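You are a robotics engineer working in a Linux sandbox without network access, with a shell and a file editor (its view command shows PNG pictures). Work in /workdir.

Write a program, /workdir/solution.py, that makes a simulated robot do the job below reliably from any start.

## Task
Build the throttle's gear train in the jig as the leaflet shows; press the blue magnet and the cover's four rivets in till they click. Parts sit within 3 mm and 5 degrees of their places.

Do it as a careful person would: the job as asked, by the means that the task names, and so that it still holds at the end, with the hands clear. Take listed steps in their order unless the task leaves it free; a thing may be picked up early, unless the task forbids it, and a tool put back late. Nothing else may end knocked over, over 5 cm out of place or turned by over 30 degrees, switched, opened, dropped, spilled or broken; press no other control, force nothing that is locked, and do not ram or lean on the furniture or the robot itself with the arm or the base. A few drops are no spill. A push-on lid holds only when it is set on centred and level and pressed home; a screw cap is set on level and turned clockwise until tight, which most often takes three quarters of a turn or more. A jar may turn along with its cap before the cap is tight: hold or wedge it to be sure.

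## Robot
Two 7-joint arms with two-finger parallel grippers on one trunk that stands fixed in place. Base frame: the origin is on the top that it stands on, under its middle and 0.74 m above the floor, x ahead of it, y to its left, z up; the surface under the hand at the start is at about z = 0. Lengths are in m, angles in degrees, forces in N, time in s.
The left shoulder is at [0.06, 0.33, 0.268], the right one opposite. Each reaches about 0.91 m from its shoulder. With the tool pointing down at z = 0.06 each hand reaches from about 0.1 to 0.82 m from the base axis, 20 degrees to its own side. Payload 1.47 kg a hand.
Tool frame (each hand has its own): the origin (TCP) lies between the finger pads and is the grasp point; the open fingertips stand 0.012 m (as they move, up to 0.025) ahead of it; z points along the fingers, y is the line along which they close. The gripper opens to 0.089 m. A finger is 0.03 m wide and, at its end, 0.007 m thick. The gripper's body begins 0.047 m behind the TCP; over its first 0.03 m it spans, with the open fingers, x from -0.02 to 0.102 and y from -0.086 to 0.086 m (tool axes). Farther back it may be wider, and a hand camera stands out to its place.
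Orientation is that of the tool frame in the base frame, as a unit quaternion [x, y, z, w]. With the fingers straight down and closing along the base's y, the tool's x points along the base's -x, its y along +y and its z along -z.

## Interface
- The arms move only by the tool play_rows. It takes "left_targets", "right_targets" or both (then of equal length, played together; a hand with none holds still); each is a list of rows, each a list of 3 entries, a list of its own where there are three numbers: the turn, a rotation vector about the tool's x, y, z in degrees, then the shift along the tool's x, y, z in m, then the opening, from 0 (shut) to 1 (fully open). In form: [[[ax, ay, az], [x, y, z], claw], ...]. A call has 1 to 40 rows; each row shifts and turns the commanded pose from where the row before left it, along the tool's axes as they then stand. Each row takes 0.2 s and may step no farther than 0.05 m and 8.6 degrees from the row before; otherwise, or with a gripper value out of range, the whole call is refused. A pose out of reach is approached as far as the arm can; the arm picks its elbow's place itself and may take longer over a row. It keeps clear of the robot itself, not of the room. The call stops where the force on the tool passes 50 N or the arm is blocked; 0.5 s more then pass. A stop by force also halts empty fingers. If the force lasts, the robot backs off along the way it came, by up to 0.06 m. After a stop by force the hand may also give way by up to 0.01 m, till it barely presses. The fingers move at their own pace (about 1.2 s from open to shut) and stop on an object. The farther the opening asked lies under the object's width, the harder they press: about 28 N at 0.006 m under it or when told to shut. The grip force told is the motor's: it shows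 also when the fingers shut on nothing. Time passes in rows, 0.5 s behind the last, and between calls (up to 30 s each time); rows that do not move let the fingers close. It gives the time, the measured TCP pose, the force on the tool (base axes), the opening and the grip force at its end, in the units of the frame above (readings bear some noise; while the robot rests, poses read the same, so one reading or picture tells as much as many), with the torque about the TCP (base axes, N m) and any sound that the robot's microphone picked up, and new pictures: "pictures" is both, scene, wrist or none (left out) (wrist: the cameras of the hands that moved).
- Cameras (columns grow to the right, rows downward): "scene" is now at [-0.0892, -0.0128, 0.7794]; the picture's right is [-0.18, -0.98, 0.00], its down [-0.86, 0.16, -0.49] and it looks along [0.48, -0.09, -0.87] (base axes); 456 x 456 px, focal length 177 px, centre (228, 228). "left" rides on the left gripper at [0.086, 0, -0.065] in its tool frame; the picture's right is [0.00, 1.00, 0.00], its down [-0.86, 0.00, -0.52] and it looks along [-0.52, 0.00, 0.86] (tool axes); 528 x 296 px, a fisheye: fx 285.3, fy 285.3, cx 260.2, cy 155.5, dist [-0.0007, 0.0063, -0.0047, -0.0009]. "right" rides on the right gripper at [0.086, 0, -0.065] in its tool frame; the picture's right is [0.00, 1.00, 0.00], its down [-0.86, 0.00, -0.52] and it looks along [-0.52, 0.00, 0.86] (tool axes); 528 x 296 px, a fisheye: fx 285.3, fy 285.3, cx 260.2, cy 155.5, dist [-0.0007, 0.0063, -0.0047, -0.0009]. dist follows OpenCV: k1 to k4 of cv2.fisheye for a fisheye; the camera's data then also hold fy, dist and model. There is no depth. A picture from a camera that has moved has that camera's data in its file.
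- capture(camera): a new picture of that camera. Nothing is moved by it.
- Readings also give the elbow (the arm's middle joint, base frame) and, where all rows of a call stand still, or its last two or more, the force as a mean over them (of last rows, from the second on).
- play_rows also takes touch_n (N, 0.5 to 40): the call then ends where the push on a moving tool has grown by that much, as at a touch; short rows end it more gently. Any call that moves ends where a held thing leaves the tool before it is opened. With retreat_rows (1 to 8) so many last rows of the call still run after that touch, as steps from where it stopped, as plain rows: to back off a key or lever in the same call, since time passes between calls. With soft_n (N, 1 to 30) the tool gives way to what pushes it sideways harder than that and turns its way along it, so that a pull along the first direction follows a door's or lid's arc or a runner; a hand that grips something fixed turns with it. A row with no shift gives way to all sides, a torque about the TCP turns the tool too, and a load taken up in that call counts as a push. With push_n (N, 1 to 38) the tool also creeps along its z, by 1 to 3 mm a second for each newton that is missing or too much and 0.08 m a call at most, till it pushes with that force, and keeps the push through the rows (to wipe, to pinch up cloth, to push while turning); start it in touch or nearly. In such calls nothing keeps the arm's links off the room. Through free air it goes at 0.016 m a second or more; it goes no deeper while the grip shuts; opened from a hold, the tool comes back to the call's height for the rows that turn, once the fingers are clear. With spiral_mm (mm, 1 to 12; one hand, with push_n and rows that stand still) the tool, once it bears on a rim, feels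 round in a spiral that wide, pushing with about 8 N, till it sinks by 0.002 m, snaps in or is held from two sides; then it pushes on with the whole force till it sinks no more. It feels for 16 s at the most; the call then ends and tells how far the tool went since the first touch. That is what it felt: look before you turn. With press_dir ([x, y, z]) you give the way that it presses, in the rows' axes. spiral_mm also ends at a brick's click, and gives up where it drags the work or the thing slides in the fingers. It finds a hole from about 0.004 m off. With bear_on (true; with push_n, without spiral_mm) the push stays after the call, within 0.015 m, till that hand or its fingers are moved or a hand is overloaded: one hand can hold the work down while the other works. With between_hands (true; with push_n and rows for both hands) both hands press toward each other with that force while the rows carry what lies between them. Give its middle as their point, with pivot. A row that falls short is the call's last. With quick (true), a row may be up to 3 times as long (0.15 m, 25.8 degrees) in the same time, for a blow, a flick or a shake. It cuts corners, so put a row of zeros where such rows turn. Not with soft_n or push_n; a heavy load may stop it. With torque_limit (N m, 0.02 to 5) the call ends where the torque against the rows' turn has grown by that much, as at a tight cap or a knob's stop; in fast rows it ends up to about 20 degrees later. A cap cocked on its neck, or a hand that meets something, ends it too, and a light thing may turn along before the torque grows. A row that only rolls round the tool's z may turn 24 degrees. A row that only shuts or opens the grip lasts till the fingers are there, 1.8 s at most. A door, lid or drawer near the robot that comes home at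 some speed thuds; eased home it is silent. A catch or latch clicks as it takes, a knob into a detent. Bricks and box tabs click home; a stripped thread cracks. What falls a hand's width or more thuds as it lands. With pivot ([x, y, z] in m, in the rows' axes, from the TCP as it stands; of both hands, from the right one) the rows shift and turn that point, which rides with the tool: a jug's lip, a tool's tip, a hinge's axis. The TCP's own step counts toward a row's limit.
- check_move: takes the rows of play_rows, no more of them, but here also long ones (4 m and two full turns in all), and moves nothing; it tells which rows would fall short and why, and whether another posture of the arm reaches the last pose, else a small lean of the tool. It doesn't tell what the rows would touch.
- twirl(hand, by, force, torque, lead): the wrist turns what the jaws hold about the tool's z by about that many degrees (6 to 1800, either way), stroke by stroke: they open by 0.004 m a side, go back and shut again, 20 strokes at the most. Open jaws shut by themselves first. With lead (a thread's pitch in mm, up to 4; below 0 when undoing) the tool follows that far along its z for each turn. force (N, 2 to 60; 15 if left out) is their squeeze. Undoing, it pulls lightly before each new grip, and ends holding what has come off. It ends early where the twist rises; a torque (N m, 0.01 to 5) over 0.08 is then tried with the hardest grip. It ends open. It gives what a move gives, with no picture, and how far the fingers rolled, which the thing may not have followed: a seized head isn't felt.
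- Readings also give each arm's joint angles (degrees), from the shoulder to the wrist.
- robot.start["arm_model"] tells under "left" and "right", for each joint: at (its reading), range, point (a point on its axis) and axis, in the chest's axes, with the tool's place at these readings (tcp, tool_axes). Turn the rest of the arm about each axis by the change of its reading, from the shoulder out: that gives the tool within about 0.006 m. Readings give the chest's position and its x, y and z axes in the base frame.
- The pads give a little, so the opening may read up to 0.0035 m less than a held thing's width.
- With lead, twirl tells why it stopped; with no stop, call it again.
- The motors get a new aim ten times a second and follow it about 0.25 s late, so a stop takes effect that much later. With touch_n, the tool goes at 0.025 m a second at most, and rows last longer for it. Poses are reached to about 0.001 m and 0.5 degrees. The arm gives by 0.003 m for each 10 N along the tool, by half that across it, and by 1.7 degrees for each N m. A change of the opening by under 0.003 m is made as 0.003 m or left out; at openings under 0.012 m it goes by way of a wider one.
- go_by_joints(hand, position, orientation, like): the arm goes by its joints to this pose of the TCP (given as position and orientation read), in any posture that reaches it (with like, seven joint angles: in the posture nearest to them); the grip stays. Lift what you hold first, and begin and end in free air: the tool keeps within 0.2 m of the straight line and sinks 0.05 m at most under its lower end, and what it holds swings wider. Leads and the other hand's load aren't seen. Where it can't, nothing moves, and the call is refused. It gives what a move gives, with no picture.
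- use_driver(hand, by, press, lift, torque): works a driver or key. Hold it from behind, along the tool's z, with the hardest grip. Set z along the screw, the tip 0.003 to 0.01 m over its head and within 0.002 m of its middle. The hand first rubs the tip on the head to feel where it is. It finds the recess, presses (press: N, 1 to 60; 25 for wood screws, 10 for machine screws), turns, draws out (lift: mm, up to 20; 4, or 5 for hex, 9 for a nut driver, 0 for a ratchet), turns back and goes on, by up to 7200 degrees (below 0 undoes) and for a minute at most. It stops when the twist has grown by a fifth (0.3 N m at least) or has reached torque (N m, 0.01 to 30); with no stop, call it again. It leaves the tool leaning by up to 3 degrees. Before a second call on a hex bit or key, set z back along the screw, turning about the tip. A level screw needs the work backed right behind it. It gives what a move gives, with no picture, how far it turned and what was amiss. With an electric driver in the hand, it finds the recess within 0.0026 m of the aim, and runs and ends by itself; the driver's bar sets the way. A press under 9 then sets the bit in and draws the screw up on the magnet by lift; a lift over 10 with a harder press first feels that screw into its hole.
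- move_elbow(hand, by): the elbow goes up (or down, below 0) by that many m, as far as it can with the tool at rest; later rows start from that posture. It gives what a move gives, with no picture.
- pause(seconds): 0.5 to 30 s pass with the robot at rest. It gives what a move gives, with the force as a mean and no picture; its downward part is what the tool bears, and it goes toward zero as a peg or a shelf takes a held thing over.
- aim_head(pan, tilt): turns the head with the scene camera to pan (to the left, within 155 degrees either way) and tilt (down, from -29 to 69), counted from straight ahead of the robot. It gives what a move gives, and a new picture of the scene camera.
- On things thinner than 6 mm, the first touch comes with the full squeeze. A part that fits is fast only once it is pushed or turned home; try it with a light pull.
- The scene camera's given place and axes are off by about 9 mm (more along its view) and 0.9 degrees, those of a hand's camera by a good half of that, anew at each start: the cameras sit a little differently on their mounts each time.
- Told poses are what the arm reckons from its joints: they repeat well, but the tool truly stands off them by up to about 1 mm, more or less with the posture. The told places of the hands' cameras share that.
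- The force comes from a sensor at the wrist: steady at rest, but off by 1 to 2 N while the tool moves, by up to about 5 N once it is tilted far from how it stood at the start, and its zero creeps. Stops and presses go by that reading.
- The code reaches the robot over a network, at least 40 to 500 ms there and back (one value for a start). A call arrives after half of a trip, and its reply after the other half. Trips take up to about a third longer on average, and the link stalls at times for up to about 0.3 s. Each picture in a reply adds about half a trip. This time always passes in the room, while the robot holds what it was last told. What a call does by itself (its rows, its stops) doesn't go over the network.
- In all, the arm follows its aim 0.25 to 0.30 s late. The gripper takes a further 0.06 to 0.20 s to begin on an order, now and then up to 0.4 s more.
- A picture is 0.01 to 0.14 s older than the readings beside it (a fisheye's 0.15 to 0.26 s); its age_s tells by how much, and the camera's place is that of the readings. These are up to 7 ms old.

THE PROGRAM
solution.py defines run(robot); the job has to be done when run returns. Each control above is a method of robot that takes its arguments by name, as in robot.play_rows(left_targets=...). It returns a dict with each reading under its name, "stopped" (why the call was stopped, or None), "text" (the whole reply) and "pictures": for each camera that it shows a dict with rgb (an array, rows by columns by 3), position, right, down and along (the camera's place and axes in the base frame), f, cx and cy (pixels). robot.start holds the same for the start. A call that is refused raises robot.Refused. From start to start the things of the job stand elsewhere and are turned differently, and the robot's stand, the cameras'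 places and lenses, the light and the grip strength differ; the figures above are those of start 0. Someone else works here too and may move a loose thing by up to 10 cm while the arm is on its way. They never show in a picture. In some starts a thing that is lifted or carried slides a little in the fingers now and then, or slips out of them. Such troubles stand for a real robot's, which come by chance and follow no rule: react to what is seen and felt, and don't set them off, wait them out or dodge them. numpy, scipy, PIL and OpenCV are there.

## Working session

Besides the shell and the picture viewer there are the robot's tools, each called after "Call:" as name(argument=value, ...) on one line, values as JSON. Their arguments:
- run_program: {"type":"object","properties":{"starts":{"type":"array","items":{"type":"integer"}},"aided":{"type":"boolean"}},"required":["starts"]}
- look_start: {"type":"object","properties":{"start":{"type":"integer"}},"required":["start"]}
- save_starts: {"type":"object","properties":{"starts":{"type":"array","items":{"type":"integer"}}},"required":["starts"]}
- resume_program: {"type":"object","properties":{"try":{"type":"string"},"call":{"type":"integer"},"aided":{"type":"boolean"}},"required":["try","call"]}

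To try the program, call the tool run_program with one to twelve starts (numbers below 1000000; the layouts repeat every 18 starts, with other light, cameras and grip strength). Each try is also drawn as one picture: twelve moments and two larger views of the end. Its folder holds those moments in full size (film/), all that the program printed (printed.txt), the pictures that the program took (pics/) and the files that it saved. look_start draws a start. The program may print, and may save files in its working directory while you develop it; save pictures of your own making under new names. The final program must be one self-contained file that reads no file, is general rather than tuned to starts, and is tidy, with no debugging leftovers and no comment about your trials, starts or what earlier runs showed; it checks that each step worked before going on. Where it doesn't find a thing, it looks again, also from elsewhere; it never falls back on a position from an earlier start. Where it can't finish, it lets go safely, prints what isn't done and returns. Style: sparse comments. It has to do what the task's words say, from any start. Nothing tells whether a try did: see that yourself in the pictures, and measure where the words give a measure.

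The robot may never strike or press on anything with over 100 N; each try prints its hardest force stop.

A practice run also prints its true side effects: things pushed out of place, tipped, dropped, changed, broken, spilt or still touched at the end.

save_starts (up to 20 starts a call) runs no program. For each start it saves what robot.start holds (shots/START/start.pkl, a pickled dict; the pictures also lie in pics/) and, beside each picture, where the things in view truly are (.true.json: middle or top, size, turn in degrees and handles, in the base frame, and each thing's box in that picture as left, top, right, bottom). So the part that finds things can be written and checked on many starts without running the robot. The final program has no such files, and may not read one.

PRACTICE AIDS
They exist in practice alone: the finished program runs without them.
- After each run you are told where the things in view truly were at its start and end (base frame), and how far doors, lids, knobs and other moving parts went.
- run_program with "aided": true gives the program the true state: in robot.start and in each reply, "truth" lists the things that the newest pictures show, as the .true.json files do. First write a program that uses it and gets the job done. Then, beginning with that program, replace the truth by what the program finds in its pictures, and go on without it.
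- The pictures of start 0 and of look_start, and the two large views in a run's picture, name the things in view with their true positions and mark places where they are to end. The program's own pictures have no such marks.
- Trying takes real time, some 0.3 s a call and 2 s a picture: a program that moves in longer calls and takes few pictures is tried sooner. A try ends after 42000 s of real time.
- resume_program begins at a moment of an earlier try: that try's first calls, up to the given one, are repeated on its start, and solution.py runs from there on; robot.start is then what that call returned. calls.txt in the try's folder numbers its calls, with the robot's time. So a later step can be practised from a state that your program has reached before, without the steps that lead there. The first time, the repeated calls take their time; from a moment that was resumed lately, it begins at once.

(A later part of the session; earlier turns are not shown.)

```bash
cd /workdir && ls && cat build.sh && cat src/a_core.py
```

```text
__pycache__
base.py
build.sh
cam.py
devlog.py
ex1.py
ex2.py
ex3.py
ex4.py
ex5.py
kin.py
mont.py
pics
runs
shots
solution.py
src
start0
t1.py
t2.py
t3.py
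t4.py
t5.py
t6.py
v
#!/bin/bash
cd /workdir; (for f in src/*.py; do cat $f; echo; echo; done; [ -n "$1" ] && cat "$@") | python3 -c "import sys;print(sys.stdin.read().rstrip())" > solution.py; python3 -m py_compile solution.py
"""Assembles the throttle's gear train: motor, axle, spring, gear, magnet, idler, cover, rivets."""
import cv2
import numpy as np
from scipy import ndimage as ndi
from scipy.optimize import least_squares
from scipy.spatial.transform import Rotation as Rot

MM = 1e-3
UP = np.array([0.0, 0.0, 1.0])
HANDS = ('left', 'right')


class Trouble(Exception):
    """A step did not work and may be tried again."""


# ---------------------------------------------------------------- geometry

def mm(*v):
    return np.array(v, float) * MM


def unit(v):
    v = np.asarray(v, float)
    return v / (np.linalg.norm(v, axis=-1, keepdims=True) + 1e-12)


def norm(v):
    return float(np.linalg.norm(v))


def turn(axis, degrees):
    return Rot.from_rotvec(unit(axis) * np.radians(degrees)).as_matrix()


def angle(a, b):
    return float(np.degrees(np.arccos(np.clip(unit(a) @ unit(b), -1, 1))))


def heading(v):
    return float(np.degrees(np.arctan2(v[1], v[0])))


def swing(a, b):
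    """The shortest rotation that takes direction a to direction b."""
    axis = np.cross(a, b)
    if norm(axis) < 1e-9:
        axis = np.cross(a, [0.6, 0.8, 0.0])
    return turn(axis, angle(a, b))


class Pose:
    def __init__(self, p=(0, 0, 0), R=np.eye(3)):
        self.p, self.R = np.array(p, float), np.array(R, float)

    def __matmul__(self, other):
        if isinstance(other, Pose):
            return Pose(self.p + self.R @ other.p, self.R @ other.R)
        return np.asarray(other, float) @ self.R.T + self.p

    def inv(self):
        return Pose(-self.R.T @ self.p, self.R.T)

    def moved(self, shift):
        return Pose(self.p + shift, self.R)

    def turned(self, R, about):
        return Pose(about + R @ (self.p - about), R @ self.R)

    def angle_to(self, other):
        return float(np.degrees(Rot.from_matrix(self.R.T @ other.R).magnitude()))

    @property
    def axis(self):
        return self.R[:, 2]


def flat(x, y, yaw=0.0, z=0.0):
    return Pose([x, y, z], turn(UP, yaw))


def tool_axes(yaw, pitch=0.0, roll=0.0):
    """Fingers down at zero; with pitch they point away from the camera's side."""
    return turn(UP, yaw) @ turn([0, 1, 0], -pitch) @ turn([1, 0, 0], roll) @ np.diag([-1.0, 1.0, -1.0])


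def ring(centre, radius, n=24):
    a = np.arange(n) * 2 * np.pi / n
    out = np.stack([np.cos(a), np.sin(a), 0 * a], -1)
    return np.asarray(centre) + radius * out, out


def prism(x, y, z0, z1, hx=0.0, hy=0.0, r=0.0, yaw=0.0):
    """An upright box of half sides hx, hy, grown sideways by r; all in mm."""
    return Pose(mm(x, y, (z0 + z1) / 2), turn(UP, yaw)), mm(hx, hy, (z1 - z0) / 2, r)


def placed(pose, prisms):
    return [(pose @ frame, size) for frame, size in prisms]


def distance(prisms, points, radii=0.0, reach=0.05):
    """Signed distance of each ball to the nearest prism, exact up to reach."""
    shape = points.shape[:-1]
    pts = points.reshape(-1, 3)
    rad = np.broadcast_to(radii, shape).reshape(-1)
    best = np.full(len(pts), reach)
    for frame, size in prisms:
        off = pts - frame.p
        near = np.flatnonzero(np.einsum('ij,ij->i', off, off) < (norm(size[:3]) + size[3] + rad + reach) ** 2)
        if len(near):
            q = np.abs(off[near] @ frame.R) - size[:3]
            side = np.hypot(*np.maximum(q[:, :2], 0).T) + np.minimum(q[:, :2].max(1), 0) - size[3]
            d = np.hypot(np.maximum(side, 0), np.maximum(q[:, 2], 0)) + np.minimum(np.maximum(side, q[:, 2]), 0)
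            best[near] = np.minimum(best[near], d - rad[near])
    return best.reshape(shape)


def hidden(prisms, eye, points, gap=1.5 * MM):
    """Tells for each point whether a prism stands between it and the eye."""
    out = np.zeros(len(points), bool)
    length = np.linalg.norm(eye - points, axis=1)
    for frame, size in prisms:
        o = (points - frame.p) @ frame.R
        d = unit(eye - points) @ frame.R
        d[np.abs(d) < 1e-9] = 1e-9
        half = size[:3] + [size[3], size[3], 0]
        a, b = (-half - o) / d, (half - o) / d
        t0 = np.maximum(np.minimum(a, b).max(1), gap)
        t1 = np.minimum(np.maximum(a, b).min(1), length)
        hit = np.flatnonzero((t0 < t1) & ~out)
        if len(hit) and size[3] > 0:
            t = t0[hit, None] + (t1 - t0)[hit, None] * np.linspace(0, 1, 15)
            q = np.abs(o[hit, None, :2] + t[..., None] * d[hit, None, :2]) - size[:2]
            hit = hit[(np.linalg.norm(np.maximum(q, 0), axis=-1) < size[3]).any(1)]
        out[hit] = True
    return out


# ---------------------------------------------------------------- cameras

class View:
    """A picture; the error of the camera's mount is shared with the arm and refined there."""

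    def __init__(self, picture, mount, tool=None, width=None):
        self.rgb = picture['rgb']
        self.focal = np.array([picture['f'], picture.get('fy', picture['f'])])
        self.centre = np.array([picture['cx'], picture['cy']])
        self.dist = picture.get('dist')
        axes = np.array([picture['right'], picture['down'], picture['along']]).T
        self.told = Pose(picture['position'], Rot.from_matrix(axes).as_matrix())
        self.mount, self.tool, self.width = mount, tool, width
        self.size = np.array(self.rgb.shape[1::-1])
        self.colour = self.rgb.astype(np.float32)
        self.grey = self.colour.mean(2)
        self.light = np.log(self.grey + 10)
        self.blue = (self.colour[..., 2] - self.colour[..., 0]) / (self.colour[..., 2] + self.colour[..., 0] + 10)

    def pose(self, error=None):
        e = self.mount if error is None else error
        return self.told @ Pose(e[:3], Rot.from_rotvec(e[3:]).as_matrix())

    @property
    def eye(self):
        return self.told @ self.mount[:3]

    def _stretch(self, t):
        if self.dist is None:
            return np.tan(t) / t
        k, t2 = self.dist, t * t
        return 1 + t2 * (k[0] + t2 * (k[1] + t2 * (k[2] + t2 * k[3])))

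    def project(self, points, error=None):
        q = self.pose(error).inv() @ points
        r = np.hypot(q[..., 0], q[..., 1]) + 1e-12
        t = np.arctan2(r, q[..., 2])
        return q[..., :2] * (t * self._stretch(np.minimum(t, 1.3)) / r)[..., None] * self.focal + self.centre

    def rays(self, uv):
        xy = (np.asarray(uv, float) - self.centre) / self.focal
        td = np.linalg.norm(xy, axis=-1, keepdims=True) + 1e-12
        t = td
        for _ in range(4):
            t = td / self._stretch(t)
        return np.concatenate([np.sin(t) * xy / td, np.cos(t)], -1) @ self.pose().R.T

    def on_level(self, uv, z):
        d = self.rays(uv)
        return self.eye + d * (z - self.eye[2]) / np.minimum(d[..., 2:], -1e-3)

    def inside(self, uv, border=3):
        return ((uv > border) & (uv < self.size - 1 - border)).all(-1)

    def sample(self, image, points):
        uv = self.project(points).astype(np.float32)
        return cv2.remap(image, uv[..., 0], uv[..., 1], cv2.INTER_LINEAR)

    def edges(self, image, uv, normal, reach):
        """Where the image rises most steeply along each normal, and how steeply."""
        s = np.arange(-reach - 0.75, reach + 0.76, 0.25)
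        q = (uv[:, None] + s[:, None] * normal[:, None])
        v = ndi.map_coordinates(ndi.spline_filter(image, output=np.float32), [q[..., 1], q[..., 0]],
                                prefilter=False, mode='nearest')
        g = v[:, 4:] - v[:, :-4]
        i, k = g[:, 1:-1].argmax(1) + 1, np.arange(len(uv))
        a, b, c = g[k, i - 1], g[k, i], g[k, i + 1]
        off = s[i + 2] + 0.25 * np.clip(0.5 * (a - c) / np.minimum(a - 2 * b + c, -1e-9), -1, 1)
        return uv + off[:, None] * normal, b * ((b >= a) & (b >= c) & self.inside(uv))

    def normals(self, points, along, outward):
        uv = self.project(points)
        t = self.project(points + 1e-4 * along) - uv
        n = unit(np.stack([t[:, 1], -t[:, 0]], -1))
        return uv, n * np.sign(((self.project(points + 1e-4 * outward) - uv) * n).sum(1))[:, None]


def plane_grid(pose, half_x, half_y, step):
    x, y = np.meshgrid(np.arange(-half_x, half_x + step / 2, step),
                       np.arange(-half_y, half_y + step / 2, step), indexing='ij')
    return pose @ np.stack([x, y, 0 * x], -1)


# ---------------------------------------------------------------- the arm

FULL_OPEN = 0.0888
CAMERA = Pose([0.086, 0, -0.065], [[0, -0.857, -0.516], [1, 0, 0], [0, -0.516, 0.857]])


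def tip_reach(width):
    """How far the fingertips stand ahead of the TCP at this opening."""
    return MM * float(np.interp(width / MM, [0, 8, 18, 27, 40, 53, 71, 89],
                                [24.4, 25.0, 25.2, 25.0, 24.2, 22.6, 18.5, 12.3]))


def finger_prisms(width):
    w, tip = width / MM / 2, tip_reach(width) / MM
    return [prism(0, s * (w + t / 2), tip - back, tip - front, 15, t / 2)
            for s in (-1, 1) for t, front, back in ((6.5, 0, 10), (12.5, 10, 37), (18, 37, 60))]


def hand_balls(width):
    """Balls (x, y, z, radius) that stand for the gripper, in the tool frame."""
    w, tip = width / MM / 2, tip_reach(width) / MM
    knee = np.array([np.interp(2 * w, [0, 35, 89], v) for v in ([48, 62, 80], [-44, -49, -67])])
    balls = []
    for s in (-1, 1):
        for x in np.linspace(-13.5, 13.5, 9):
            balls += [(x, s * (w + y), tip - z, 1.5) for y in (1.5, 5) for z in (1.5, 5, 8.5)]
        for x in np.linspace(-12, 12, 5):
            balls += [(x, s * (w + y), tip - z, 3) for y in (3, 9.5) for z in (13, 19, 25, 31, 37)]
        root = np.array([w + 9, tip - 42])
        for f in np.linspace(0, 1, 6):
            y, z = root + f * (knee - root)
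            balls += [(0, s * y, z, 8)] + [(x, s * ((w + 6) * (1 - f) + 18 * f), root[1] - f * 25, 7) for x in (-8, 8)]
        balls += [(0, s * (knee[0] + 50) / 2, (knee[1] - 85) / 2, 8)]
    for z, hx in ((-55, 13), (-68, 16), (-85, 20), (-105, 24), (-125, 27), (-145, 29)):
        balls += [(x, y, z, 9) for x in (-hx, 0, hx) for y in np.linspace(-45, 45, 7)]
    balls += [(x, y, z, 10) for x, z in ((84, -72), (97, -66), (103, -80), (90, -86)) for y in (-5, 5)]
    balls += [(x, 0, -120 + 0.66 * (x - 37), 9) for x in (45, 60, 75)]
    balls += [(0, 0, z, 44) for z in (-175, -205, -235, -262)]
    return np.array(balls) * MM


class Chain:
    """Kinematics of one arm, for many postures at once."""

    def __init__(self, start, hand):
        model = start['arm_model'][hand]
        chest = Pose(start['chest position'], np.array(start['chest axes']).T)
        self.rest, self.limits = np.array(model['at']), np.array(model['range'])
        self.points, self.axes = chest @ model['point'], unit(np.array(model['axis']) @ chest.R.T)
        self.tool = chest @ Pose(model['tcp'], Rot.from_matrix(np.array(model['tool_axes']).T).as_matrix())
        self.cross = np.cross(np.eye(3), self.axes[:, None])
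        self.shoulder = self.points[0]

    def forward(self, q):
        a = np.radians(np.atleast_2d(q) - self.rest)[..., None, None]
        steps = np.eye(3) + np.sin(a) * self.cross + (1 - np.cos(a)) * (self.cross @ self.cross)
        R, t = np.broadcast_to(np.eye(3), (len(a), 3, 3)), np.zeros((len(a), 3))
        points, axes = [], []
        for i in range(7):
            points.append(R @ self.points[i] + t)
            axes.append(R @ self.axes[i])
            R = R @ steps[:, i]
            t = points[-1] - R @ self.points[i]
        return R @ self.tool.p + t, R @ self.tool.R, np.stack(points, 1), np.stack(axes, 1)

    def pose(self, q):
        p, R, _, _ = self.forward(q)
        return Pose(p[0], R[0])

    def solve(self, poses, seeds, rounds=30):
        """Joint angles for the poses, the third joint held near its seed, and their strain."""
        goal_p, goal_R = np.array([x.p for x in poses]), np.array([x.R for x in poses])
        q = np.array(seeds, float)
        third = q[:, 2].copy()
        for k in range(rounds):
            p, R, points, axes = self.forward(q)
            error = np.hstack([goal_p - p, 0.3 * Rot.from_matrix(goal_R @ R.transpose(0, 2, 1)).as_rotvec()])
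            J = np.concatenate([np.cross(axes, p[:, None] - points), 0.3 * axes], 2)
            inverse = J @ np.linalg.inv(J.transpose(0, 2, 1) @ J + 1e-4 * np.eye(6))
            pull = np.zeros_like(q)
            if k < rounds - 6:
                pull[:, 2] = 0.6 * (third - q[:, 2])
            step = pull + (inverse @ (np.degrees(error) - (pull[:, None] @ J)[:, 0])[..., None])[..., 0]
            q += step * np.minimum(1, 30 / (np.abs(step).max(1, keepdims=True) + 1e-9))
        q[:, 0::2] = (q[:, 0::2] + 180) % 360 - 180
        return q, np.where(np.linalg.norm(error, axis=1) < 3e-4, self.strain(q), np.inf)

    def strain(self, q):
        """Low for an easy posture with the elbow up, infinite at a joint's limit."""
        room = np.minimum(q - self.limits[:, 0], self.limits[:, 1] - q)
        tight = (np.maximum(0, 1 - room / [50, 30, 50, 15, 40, 30, 55]) ** 2).sum(1)
        cost = 3 * tight + (q[:, 2] / 70) ** 2 + (q[:, 4] / 130) ** 2 + np.maximum(0, 1 - q[:, 3] / 50) ** 2 * 6
        cost += np.maximum(0, 1 - np.abs(q[:, 5]) / 20) ** 2 + 0.3 * (q[:, 5] < 0)
        return np.where((room > [8, 6, 8, 3, 8, 6, 8]).all(1), cost, np.inf)

    def postures(self, poses):
        """For each pose a few postures and their strains."""
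        options = [(0, 0, 50), (45, 0, 50), (-45, 0, 50), (0, 100, 60), (0, -100, 60), (0, 0, -40)]
        seeds = []
        for pose in poses:
            wrist = pose.p - 0.25 * pose.axis - self.shoulder
            first = heading(wrist) * np.sign(self.axes[0, 2])
            seeds += [[first, 0, third, 130, fifth, sixth, 0] for third, fifth, sixth in options]
        seeds = np.array(seeds, float)
        goals = [pose for pose in poses for _ in options]
        _, R, _, axes = self.forward(seeds)
        want = np.array([g.R[:, 1] for g in goals])
        seeds[:, 6] = np.degrees(np.arctan2((np.cross(R[:, :, 1], want) * axes[:, 6]).sum(1),
                                            (R[:, :, 1] * want).sum(1)))
        q, cost = self.solve(goals, seeds)
        return q.reshape(len(poses), -1, 7), cost.reshape(len(poses), -1)

    def link_balls(self, q):
        """Centres of balls along upper arm, forearm and wrist, and their radii."""
        p, R, points, axes = self.forward(q)
        shoulder, elbow, wrist = points[:, 1], points[:, 3], points[:, 5]
        flange = p - 0.25 * R[:, :, 2]
        bend = wrist + axes[:, 4] * (((elbow - wrist) * axes[:, 4]).sum(1, keepdims=True) * 0.65)
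        runs = [(shoulder, elbow, 5, 0.075), (elbow, bend, 3, 0.07), (bend, wrist, 5, 0.052), (wrist, flange, 3, 0.05)]
        centres = [a + f * (b - a) for a, b, n, _ in runs for f in np.linspace(0, 1, n + 1)[1:]]
        centres += [wrist + s * 0.035 * axes[:, 5] for s in (-1, 1)]
        return np.stack(centres, 1), np.array([r for _, _, n, r in runs for _ in range(n)] + [0.05, 0.05])


class Arm:
    def __init__(self, robot, hand, readings):
        self.robot, self.hand, self.readings = robot, hand, readings
        self.chain = Chain(robot.start, hand)
        self.mount = np.zeros(6)
        self.aim = self.pose
        self.opening = self.width
        self.held = self.parking = self.jig = None

    def read(self, name):
        return np.array(self.readings[f'{self.hand}_{name}'], float)

    @property
    def pose(self):
        return Pose(self.read('position'), Rot.from_quat(self.read('orientation')).as_matrix())

    @property
    def joints(self):
        return self.read('joint angles')

    @property
    def width(self):
        return float(self.read('gripper_width'))

    @property
    def force(self):
        return self.read('contact_force')

    def call(self, control, **arguments):
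        reply = getattr(self.robot, control)(**arguments)
        self.readings.update(reply)
        return reply

    def play(self, rows, **options):
        return self.call('play_rows', **{f'{self.hand}_targets': rows}, **options)

    def row(self, rotation=(0, 0, 0), shift=(0, 0, 0)):
        return [[float(v) for v in rotation], [float(v) for v in shift], min(1.0, self.opening / FULL_OPEN)]

    def line(self, goal, step=0.03, **options):
        """Moves the tool straight to the goal."""
        start = self.aim
        rotation = Rot.from_matrix(start.R.T @ goal.R).as_rotvec()
        n = int(np.clip(np.ceil(max(norm(goal.p - start.p) / step, np.degrees(norm(rotation)) / 7)), 1, 40))
        rows = [self.row(np.degrees(rotation) / n,
                         (goal.p - start.p) / n @ start.R @ Rot.from_rotvec(rotation * i / n).as_matrix())
                for i in range(n)]
        reply = self.play(rows, **options)
        self.aim = self.pose if reply['stopped'] else goal
        return reply

    def settle(self, goal, within=0.3 * MM, tries=5):
        """Moves in free air till the measured pose is the goal."""
        if norm(goal.p - self.aim.p) > 2 * MM or goal.angle_to(self.aim) > 1:
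            if self.line(goal)['stopped']:
                raise Trouble('the hand met something')
        for _ in range(tries):
            miss, askew = goal.p - self.pose.p, self.pose.angle_to(goal) > 0.6
            if norm(miss * [1, 1, 0.5]) < within and not askew:
                break
            R = goal.R @ self.pose.R.T @ self.aim.R if askew else self.aim.R
            if self.line(Pose(self.aim.p + miss * (1 if norm(miss) > 1.2 * MM else 0.7), R))['stopped']:
                raise Trouble('the hand met something')
        if norm(goal.p - self.pose.p) > 2.5 * MM:
            raise Trouble('a pose is out of reach')
        if norm(self.aim.p - self.pose.p) > 1.5 * MM or self.aim.angle_to(self.pose) > 1:
            self.aim = self.pose

    def swing_to(self, q):
        goal = self.chain.pose(q)
        try:
            reply = self.call('go_by_joints', hand=self.hand, position=goal.p.tolist(),
                              orientation=Rot.from_matrix(goal.R).as_quat().tolist(), like=[float(v) for v in q])
        except self.robot.Refused as refusal:
            raise Trouble(f'a move was refused: {refusal}')
        self.aim = self.pose if reply['stopped'] else goal
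        if reply['stopped'] or norm(self.pose.p - goal.p) > 5 * MM:
            self.aim = self.pose
            raise Trouble('the arm did not get there')

    def grip(self, width):
        self.opening = width
        return self.play([self.row()])

    def look(self):
        picture = self.call('capture', camera=self.hand)['pictures'][self.hand]
        return View(picture, self.mount, self.pose, self.width)
```

```bash
cd /workdir && cat src/b_cell.py src/c_jig.py
```

```text
# ---------------------------------------------------------------- the things of the job

# The jig's frame lies on the bench under the throttle shaft; its y runs to the motor's pocket.
FLOOR, POST_TOP, BOSS_TOP, SHAFT_TOP = 77, 99, 85, 114
AXLE_Y, MOTOR_Y = 36, 62
POSTS = [(-52.15, 0), (-43.15, MOTOR_Y), (43.15, MOTOR_Y), (52.15, 0)]
JIG_HOLES = [(x, y, POST_TOP, 3.28) for x, y in POSTS] + [(0, AXLE_Y, BOSS_TOP, 3.2), (0, MOTOR_Y, FLOOR, 15.3)]


def egg(z0, z1, big, small):
    """The housing's outline: round at both ends and tapered between them."""
    slope = np.degrees(np.arcsin((big - small) / MOTOR_Y))
    half = MOTOR_Y / 2 * np.cos(np.radians(slope))
    return ([prism(0, 0, z0, z1, r=big), prism(0, MOTOR_Y, z0, z1, r=small)]
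            + [prism(s * (big - small) / 2, MOTOR_Y / 2, z0, z1, 0, half, small, s * slope) for s in (-1, 1)])


JIG = (egg(68, FLOOR, 37, 28) + egg(FLOOR, 83, 32, 23)
       + [prism(x, y, 70, POST_TOP, r=6.5) for x, y in POSTS]
       + [prism(0, y, 70, FLOOR, abs(x), 0, 8.5) for x, y in POSTS[:2]]
       + [prism(0, 0, FLOOR, SHAFT_TOP, r=4.3), prism(0, 0, FLOOR, 87, r=11.3),
          prism(0, AXLE_Y, FLOOR, BOSS_TOP, r=5.5), prism(0, MOTOR_Y, 12, 70, r=20),
          prism(0, 0, 12, 70, 52, 26), prism(52, 0, 12, 74, 10, 35), prism(0, 28, 0, 11, 65, 85)]
       + [prism(x, y, 11, 18, r=6) for x in (-55, 55) for y in (-47, 103)])
MAST = [prism(0, 0, 0, 60, r=52), prism(-40, 0, 0, 800, 50, 5, 20)]
SIGN_FRAME = [prism(585, 0, 270, 1200, 200, 1200)]
UNKNOWN = [prism(420, 0, 0, 268, 180, 700), prism(100, 0, 0, 118, 300, 500)]


class Cell:
    """Both arms and what is known to stand around them."""

    def __init__(self, robot):
        self.readings = dict(robot.start)
        self.arms = {hand: Arm(robot, hand, self.readings) for hand in HANDS}
        self.jig = None
        self.fixtures = {}
        self.parts = []

    def other(self, arm):
        return self.arms['left' if arm.hand == 'right' else 'right']

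    def solids(self, without=()):
        out = MAST + [p for prisms in self.fixtures.values() for p in prisms]
        for part in self.parts:
            if part.pose is not None and part not in without:
                out = out + part.prisms()
        return out

    def bases(self):
        return [prism(*arm.chain.shoulder[:2] / MM, 0, 200, r=64) for arm in self.arms.values()]

    def hand_room(self, poses, width, without=(), bench=True):
        """The gripper's least distance from the things around it, for each pose."""
        balls = hand_balls(width)
        points = np.array([pose @ balls[:, :3] for pose in poses])
        room = distance(self.solids(without) + self.bases(), points, balls[:, 3], 0.02)
        if bench:
            room = np.minimum(room, points[..., 2] - balls[:, 3])
        return room.min(1)

    def arm_room(self, arm, q, other_q=None):
        """The least distance of the arm's links from the things and of all of it from the robot."""
        links, radii = arm.chain.link_balls(q)
        room = np.minimum(distance(self.solids(), links, radii), links[..., 2] - radii).min(1)
        p, R, _, _ = arm.chain.forward(q)
        coarse = mm((0, 0, 0, 35), (0, 35, -60, 45), (0, -35, -60, 45), (0, 0, -120, 58), (90, 0, -78, 28),
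                    (0, 0, -190, 45))
        hand = p[:, None] + coarse[:, :3] @ R.transpose(0, 2, 1)
        mine, my_radii = np.concatenate([links, hand], 1), np.r_[radii, coarse[:, 3]]

        def gap(a, ra, b, rb):
            return (np.linalg.norm(a[:, :, None] - b[:, None], axis=-1) - ra[:, None] - rb).min((1, 2))

        other = self.other(arm)
        other_q = other.joints if other_q is None else other_q
        theirs = np.vstack([other.chain.link_balls(other_q)[0][0], other.chain.pose(other_q) @ coarse[:, :3],
                            other.chain.shoulder])
        room = np.minimum(room, gap(mine, my_radii, theirs[None], np.r_[my_radii, 0.095]) - 0.01)
        own = np.concatenate([np.broadcast_to(arm.chain.shoulder, (len(p), 1, 3)), links[:, :5]], 1)
        room = np.minimum(room, gap(mine[:, 12:], my_radii[12:], own, np.r_[0.095, radii[:5]]) + 0.01)
        room = np.minimum(room, gap(hand, coarse[:, 3], links[:, 6:11], radii[6:11]) + 0.01)
        return np.minimum(room, distance(self.bases(), links[:, 8:], radii[8:]).min(1) + 0.01)

    def swing_room(self, arm, q0, q1):
        q = np.linspace(q0, q1, int(np.abs(q1 - q0).max() / 3) + 3)
        poses = [Pose(p, R) for p, R in zip(*arm.chain.forward(q)[:2])]
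        room = np.minimum(self.hand_room(poses, arm.opening), self.arm_room(arm, q) + 0.01)
        if arm.held:
            outline = arm.held.grasp @ arm.held.outline()
            points = np.array([pose @ outline for pose in poses])
            room = np.minimum(room, np.minimum(distance(self.solids(), points), points[..., 2]).min(1))
        return room

    def raised(self, arm, q, rise):
        high, cost = arm.chain.solve([arm.chain.pose(q).moved(UP * rise)], [q], 16)
        return high[0] if np.isfinite(cost[0]) else q

    def home(self, arm, near, outward=0.0):
        """A posture with the hand high in front of the shoulder."""
        side = np.sign(arm.chain.shoulder[1])
        ahead = turn(UP, side * outward) @ [0.34, 0, 0.08]
        poses = [Pose(arm.chain.shoulder + ahead, tool_axes(yaw)) for yaw in range(0, 360, 30)]
        q, cost = arm.chain.postures(poses)
        q, cost = q[:, 0], cost[:, 0]
        return q[np.argmin(cost + np.abs(q[:, 6] - near[6]) / 90)]

    def route(self, arm, goal):
        start = arm.joints

        def free(a, b):
            room = self.swing_room(arm, a, b)
            return room.min() > min(0.015, 0.8 * room[0], 0.8 * room[-1])

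        if free(start, goal):
            return [goal]
        for rise in (0.06, 0.13, 0.22):
            a, b = self.raised(arm, start, rise), self.raised(arm, goal, rise)
            home = self.home(arm, (start + goal) / 2)
            for stops in ([b], [a], [a, b], [a, home, b]):
                stops = stops + [goal]
                if all(free(x, y) for x, y in zip([start] + stops, stops)):
                    return stops
        return None

    def travel(self, arm, goal):
        """Brings the arm to a posture; the other arm makes way."""
        self.park(self.other(arm))
        self.follow(arm, goal)

    def follow(self, arm, goal):
        stops = self.route(arm, goal)
        if stops is None:
            raise Trouble('no free way for the arm')
        while stops:
            q = np.linspace(arm.joints, stops[0], 9)
            p = arm.chain.forward(q)[0]
            bow = np.linalg.norm(p - np.linspace(p[0], p[-1], 9), axis=1).max()
            if bow > 0.12 or p[:, 2].min() < min(p[0, 2], p[-1, 2]) - 0.03:
                stops.insert(0, q[4])
            elif np.abs(q[-1] - q[0]).max() > 0.3:
                arm.swing_to(stops.pop(0))
            else:
                stops.pop(0)

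    def parking(self, arm):
        if arm.parking is None:
            options = np.array([self.home(arm, np.zeros(7), outward) for outward in (60, 80, 100, 120, 40)])
            points = np.concatenate([arm.chain.link_balls(options)[0], arm.chain.forward(options)[0][:, None]], 1)
            arm.parking = options[distance(self.fixtures['sign'], points, 0.0, 0.15).min(1).argmax()]
        return arm.parking

    def park(self, arm):
        goal = self.parking(arm)
        if np.abs(arm.joints - goal).max() > 5:
            self.follow(arm, goal)

    def ranked(self, arm, poses, extra):
        """Safe postures for the poses, best first, as (cost, index of the pose, joint angles)."""
        q, cost = arm.chain.postures(poses)
        index, option = np.nonzero(np.isfinite(cost))
        if not len(index):
            return []
        q = q[index, option]
        room = self.arm_room(arm, q, self.parking(self.other(arm)))
        cost = (cost[index, option] + np.asarray(extra)[index] + np.maximum(0, 0.03 - room) * 60
                + np.abs(q - arm.joints).max(1) / 400)
        return [(cost[k], index[k], q[k]) for k in np.argsort(cost) if room[k] > 0.005]

    def sight(self, view_or_pose, points, width, without=()):
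        """Tells for each point whether the fingers and the known things leave it in sight."""
        if isinstance(view_or_pose, View):
            tool, eye = view_or_pose.tool, view_or_pose.eye
        else:
            tool, eye = view_or_pose, view_or_pose @ CAMERA.p
        fingers = [(frame, size + mm(2, 2, 2, 0)) for frame, size in finger_prisms(width)]
        return ~hidden(self.solids(without) + placed(tool, fingers), eye, points)

    def look_at(self, target, distance_to, slants=(0,), arms=None, avoid=(), without=()):
        """Takes a picture centred on the target, from another side than the given eyes."""
        plans = []
        for arm in arms or self.arms.values():
            poses, extra = [], []
            for k, slant in enumerate(slants):
                for yaw in range(0, 360, 30):
                    R = tool_axes(yaw, slant - 31)
                    eye = target - R @ CAMERA.axis * distance_to
                    poses.append(Pose(eye - R @ CAMERA.p, R))
                    extra.append(0.3 * k + sum(max(0, 1 - angle(eye - target, e - target) / 45) * 6 for e in avoid))
            room = self.hand_room(poses, arm.opening)
            around = ring(target, 0.008, 6)[0]
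            keep = [k for k, pose in enumerate(poses) if room[k] > 0.012]
            extra = [extra[k] + 0.4 * (np.abs(arm.joints - self.parking(arm)).max() < 5) + (
                0 if 'unknown' in self.fixtures else 8 * (~self.sight(poses[k], around, arm.width, without)).mean())
                for k in keep]
            if keep:
                plans += [(cost, arm, q) for cost, _, q in self.ranked(arm, [poses[k] for k in keep], extra)[:3]]
        for _, arm, q in sorted(plans, key=lambda plan: plan[0]):
            try:
                self.travel(arm, q)
                return arm.look()
            except Trouble as trouble:
                print('looking:', trouble)
        raise Trouble('no place to look from')
# ---------------------------------------------------------------- finding the jig

def patch(prisms, z, step, without=(), grow=0.0):
    """Points at height z (mm) over the prisms' footprint."""
    def under(solids):
        level = [(Pose(frame.p * [1, 1, 0], frame.R), size) for frame, size in solids]
        return distance(level, points, reach=0.1)

    points = plane_grid(Pose(), 0.16, 0.16, step * MM).reshape(-1, 3)
    keep = under(prisms) < grow * MM
    if without:
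        keep &= under(without) > 0
    return points[keep] + UP * z * MM


def match(terms, around, half, step, yaws, rises=(0.0,)):
    """Slides and turns a pattern over the bench; a term is (view, image, level points, weight)."""
    reach = int(max(np.linalg.norm(points[:, :2], axis=1).max() for _, _, points, _ in terms) / step) + 2
    n = np.ceil(np.broadcast_to(half, 2) / step).astype(int)
    best = (-np.inf, None)
    for rise in rises:
        maps = [view.sample(image, plane_grid(around.moved(UP * (points[0, 2] + rise)), *(n + reach) * step, step))
                for view, image, points, _ in terms]
        for yaw in yaws:
            score = 0
            for image, (_, _, points, weight) in zip(maps, terms):
                cells = np.rint((points @ turn(UP, yaw).T)[:, :2] / step).astype(int) + reach
                kernel = np.zeros((2 * reach + 1,) * 2, np.float32)
                np.add.at(kernel, tuple(cells.T), weight / len(points))
                score = score + cv2.matchTemplate(image, kernel, cv2.TM_CCORR)
            at = np.array(np.unravel_index(score.argmax(), score.shape))
            if score.max() > best[0]:
                best = (float(score.max()), around @ flat(*(at - n) * step, yaw, rise))
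    return best


def bench_maps(view, around):
    """How much each pixel looks like the blue mat, and how much lighter than the mat it is."""
    points = plane_grid(around, 0.25, 0.4, 0.01)
    seen = view.inside(view.project(points))
    blue, light = (view.sample(image, points)[seen] for image in (view.blue, view.light))
    mat = blue >= np.percentile(blue, 50)
    return (np.clip(view.blue / np.median(blue[mat]) * 2.5 - 0.7, 0, 1).astype(np.float32),
            np.clip((view.light - np.median(light[mat])) / 0.4, -1, 1).astype(np.float32))


def find_jig(view, around, half, step, yaws):
    """The jig's rough pose: a light housing with a dark pocket over a dark plate on the mat."""
    blue, light = bench_maps(view, around)
    eye = around.inv() @ view.eye
    pocket = [prism(0, MOTOR_Y, 0, 1, r=13)]
    housing = patch(egg(0, 1, 34, 25), FLOOR + 3, step / MM, [prism(0, MOTOR_Y, 0, 1, r=17)])
    plate = patch([prism(0, 28, 0, 1, 62, 82)], 11.5, step / MM)
    mat = patch([prism(0, 28, 0, 1, 82, 102)], 0, step / MM, [prism(0, 28, 0, 1, 68, 88)])
    plate, mat = (points[~hidden(JIG, eye, points)] for points in (plate, mat))
    terms = [(blue, mat, 1), (blue, housing, -0.5), (blue, plate, -0.5), (light, housing, 0.6),
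             (light, plate, -0.3), (light, patch(pocket, FLOOR, step / MM), -0.3)]
    return match([(view, *term) for term in terms], around, half, step, yaws)


def find_holes(view, jig):
    """The jig's pose that lays the pattern of its small holes over the picture."""
    terms = []
    for z in (POST_TOP, BOSS_TOP):
        centres = [mm(x, y, z) for x, y, top, _ in JIG_HOLES if top == z]
        for radii, weight in (((0.7, 2), -1), ((4.2, 5.2), 1)):
            points = np.vstack([ring(c, r * MM, 12)[0] for c in centres for r in radii])
            terms.append((view, view.light, points, weight * len(centres) / 5))
    return match(terms, jig, 0.022, 0.7 * MM, np.arange(-3, 3.1, 1), np.arange(-15, 16, 5) * MM)


def hole_edges(view, jig, holes, reach, in_sight=None):
    """Rim points of the dark holes in the jig's frame, with their places and normals in the picture."""
    rings = [ring(mm(x, y, z), r * MM, 24 if r < 8 else 48) for x, y, z, r in holes]
    points, outward = (np.vstack(v) for v in zip(*rings))
    uv, normal = view.normals(jig @ points, np.cross(UP, outward) @ jig.R.T, outward @ jig.R.T)
    uv, strength = view.edges(view.grey, uv, normal, reach)
    keep = strength > 0.06 * ndi.map_coordinates(view.grey, (uv + 2 * normal).T[::-1], order=1) + 2
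    if in_sight:
        keep &= in_sight(jig @ (points + UP * MM))
    return points[keep], uv[keep], normal[keep]


def calibrate(views, guesses, mount, jig):
    """Fits the camera's mount and the jig's pose to pictures of the jig's holes."""
    def unpack(x):
        return jig @ flat(x[0], x[1], np.degrees(x[2])), [x[3:9] + e for e in x[9:].reshape(-1, 6)]

    def residuals(x):
        pose, errors = unpack(x)
        out = [((view.project(pose @ points, e) - uv) * normal).sum(1) * 0.6
               for view, e, (points, uv, normal) in zip(views, errors, seen)]
        return np.concatenate(out + [x[3:6] / 0.02, x[6:9] / 0.03, x[9:] / 0.0005])

    x = np.r_[np.zeros(3), mount, np.zeros(6 * len(views))]
    for reach in (2.5, 1.5):
        seen = [hole_edges(view, guess, JIG_HOLES, reach) for view, guess in zip(views, guesses)]
        fit = least_squares(residuals, x, loss='soft_l1', f_scale=0.3, x_scale=1e-3, max_nfev=40)
        x = fit.x
        pose, errors = unpack(x)
        mount[:] = x[3:9]
        guesses = [view.pose() @ view.pose(e).inv() @ pose for view, e in zip(views, errors)]
    return pose, guesses, float(np.median(np.abs(fit.fun))) / 0.6


def locate_station(cell):
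    """Finds the jig with the head camera, which tells where the arms may go."""
    picture = cell.readings['pictures'].get('scene')
    for pan, tilt in ((0, 62), (-20, 58), (20, 58), (0, 50), (0, 68), (None, None)):
        if picture is not None:
            view = View(picture, np.zeros(6))
            _, rough = find_jig(view, flat(0.35, 0), (0.27, 0.45), 0.005, range(-80, 81, 6))
            score, jig = find_jig(view, rough, 0.03, 0.003, range(-12, 13, 2))
            if score > 1.45:
                cell.jig = jig
                cell.fixtures = {name: placed(jig, prisms) for name, prisms in
                                 (('jig', JIG), ('sign', SIGN_FRAME), ('unknown', UNKNOWN))}
                return
        if pan is None:
            raise Trouble('the jig was not found')
        for arm in cell.arms.values():
            aside = arm.chain.shoulder + [0.27, 0, 0.1]
            arm.line(Pose(aside, arm.pose.R))
        picture = cell.arms['left'].call('aim_head', pan=pan, tilt=tilt)['pictures']['scene']


def calibrate_hand(cell, arm):
    """Looks at the jig from above and from four sides, turning only the wrist between the sides."""
    view = cell.look_at(cell.jig @ mm(0, 31, 90), 0.26, arms=[arm])
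    _, jig = find_jig(view, cell.jig, 0.05, 0.002, range(-10, 11, 2))
    score, guess = find_holes(view, jig)
    if score < 0.35:
        raise Trouble("the jig's holes were not found")
    views, guesses = [view], [guess]
    jig, guesses, _ = calibrate(views, guesses, arm.mount, jig)
    plans = cell.ranked(arm, [Pose(jig @ mm(0, 31, 170), tool_axes(yaw)) for yaw in range(0, 360, 45)], np.zeros(8))
    if not plans:
        raise Trouble('the jig is out of reach')
    q = plans[0][2].copy()
    for last in np.array([135, 45, -45, -135]) * (1 if arm.joints[6] > 0 else -1):
        q[6] = last
        cell.travel(arm, q)
        view = arm.look()
        score, guess = find_holes(view, jig)
        if score > 0.35:
            views.append(view)
            guesses.append(guess)
    jig, _, miss = calibrate(views, guesses, arm.mount, jig)
    if len(views) < 4 or miss > 0.6:
        raise Trouble('the hand camera could not be calibrated')
    cell.jig = arm.jig = jig
    cell.fixtures['jig'] = placed(jig, JIG)
    print(arm.hand, len(views), round(miss, 2), np.round(arm.mount * 1e3, 2), np.round(jig.p * 1e3, 2), round(heading(jig.R[:, 0]), 2))
```

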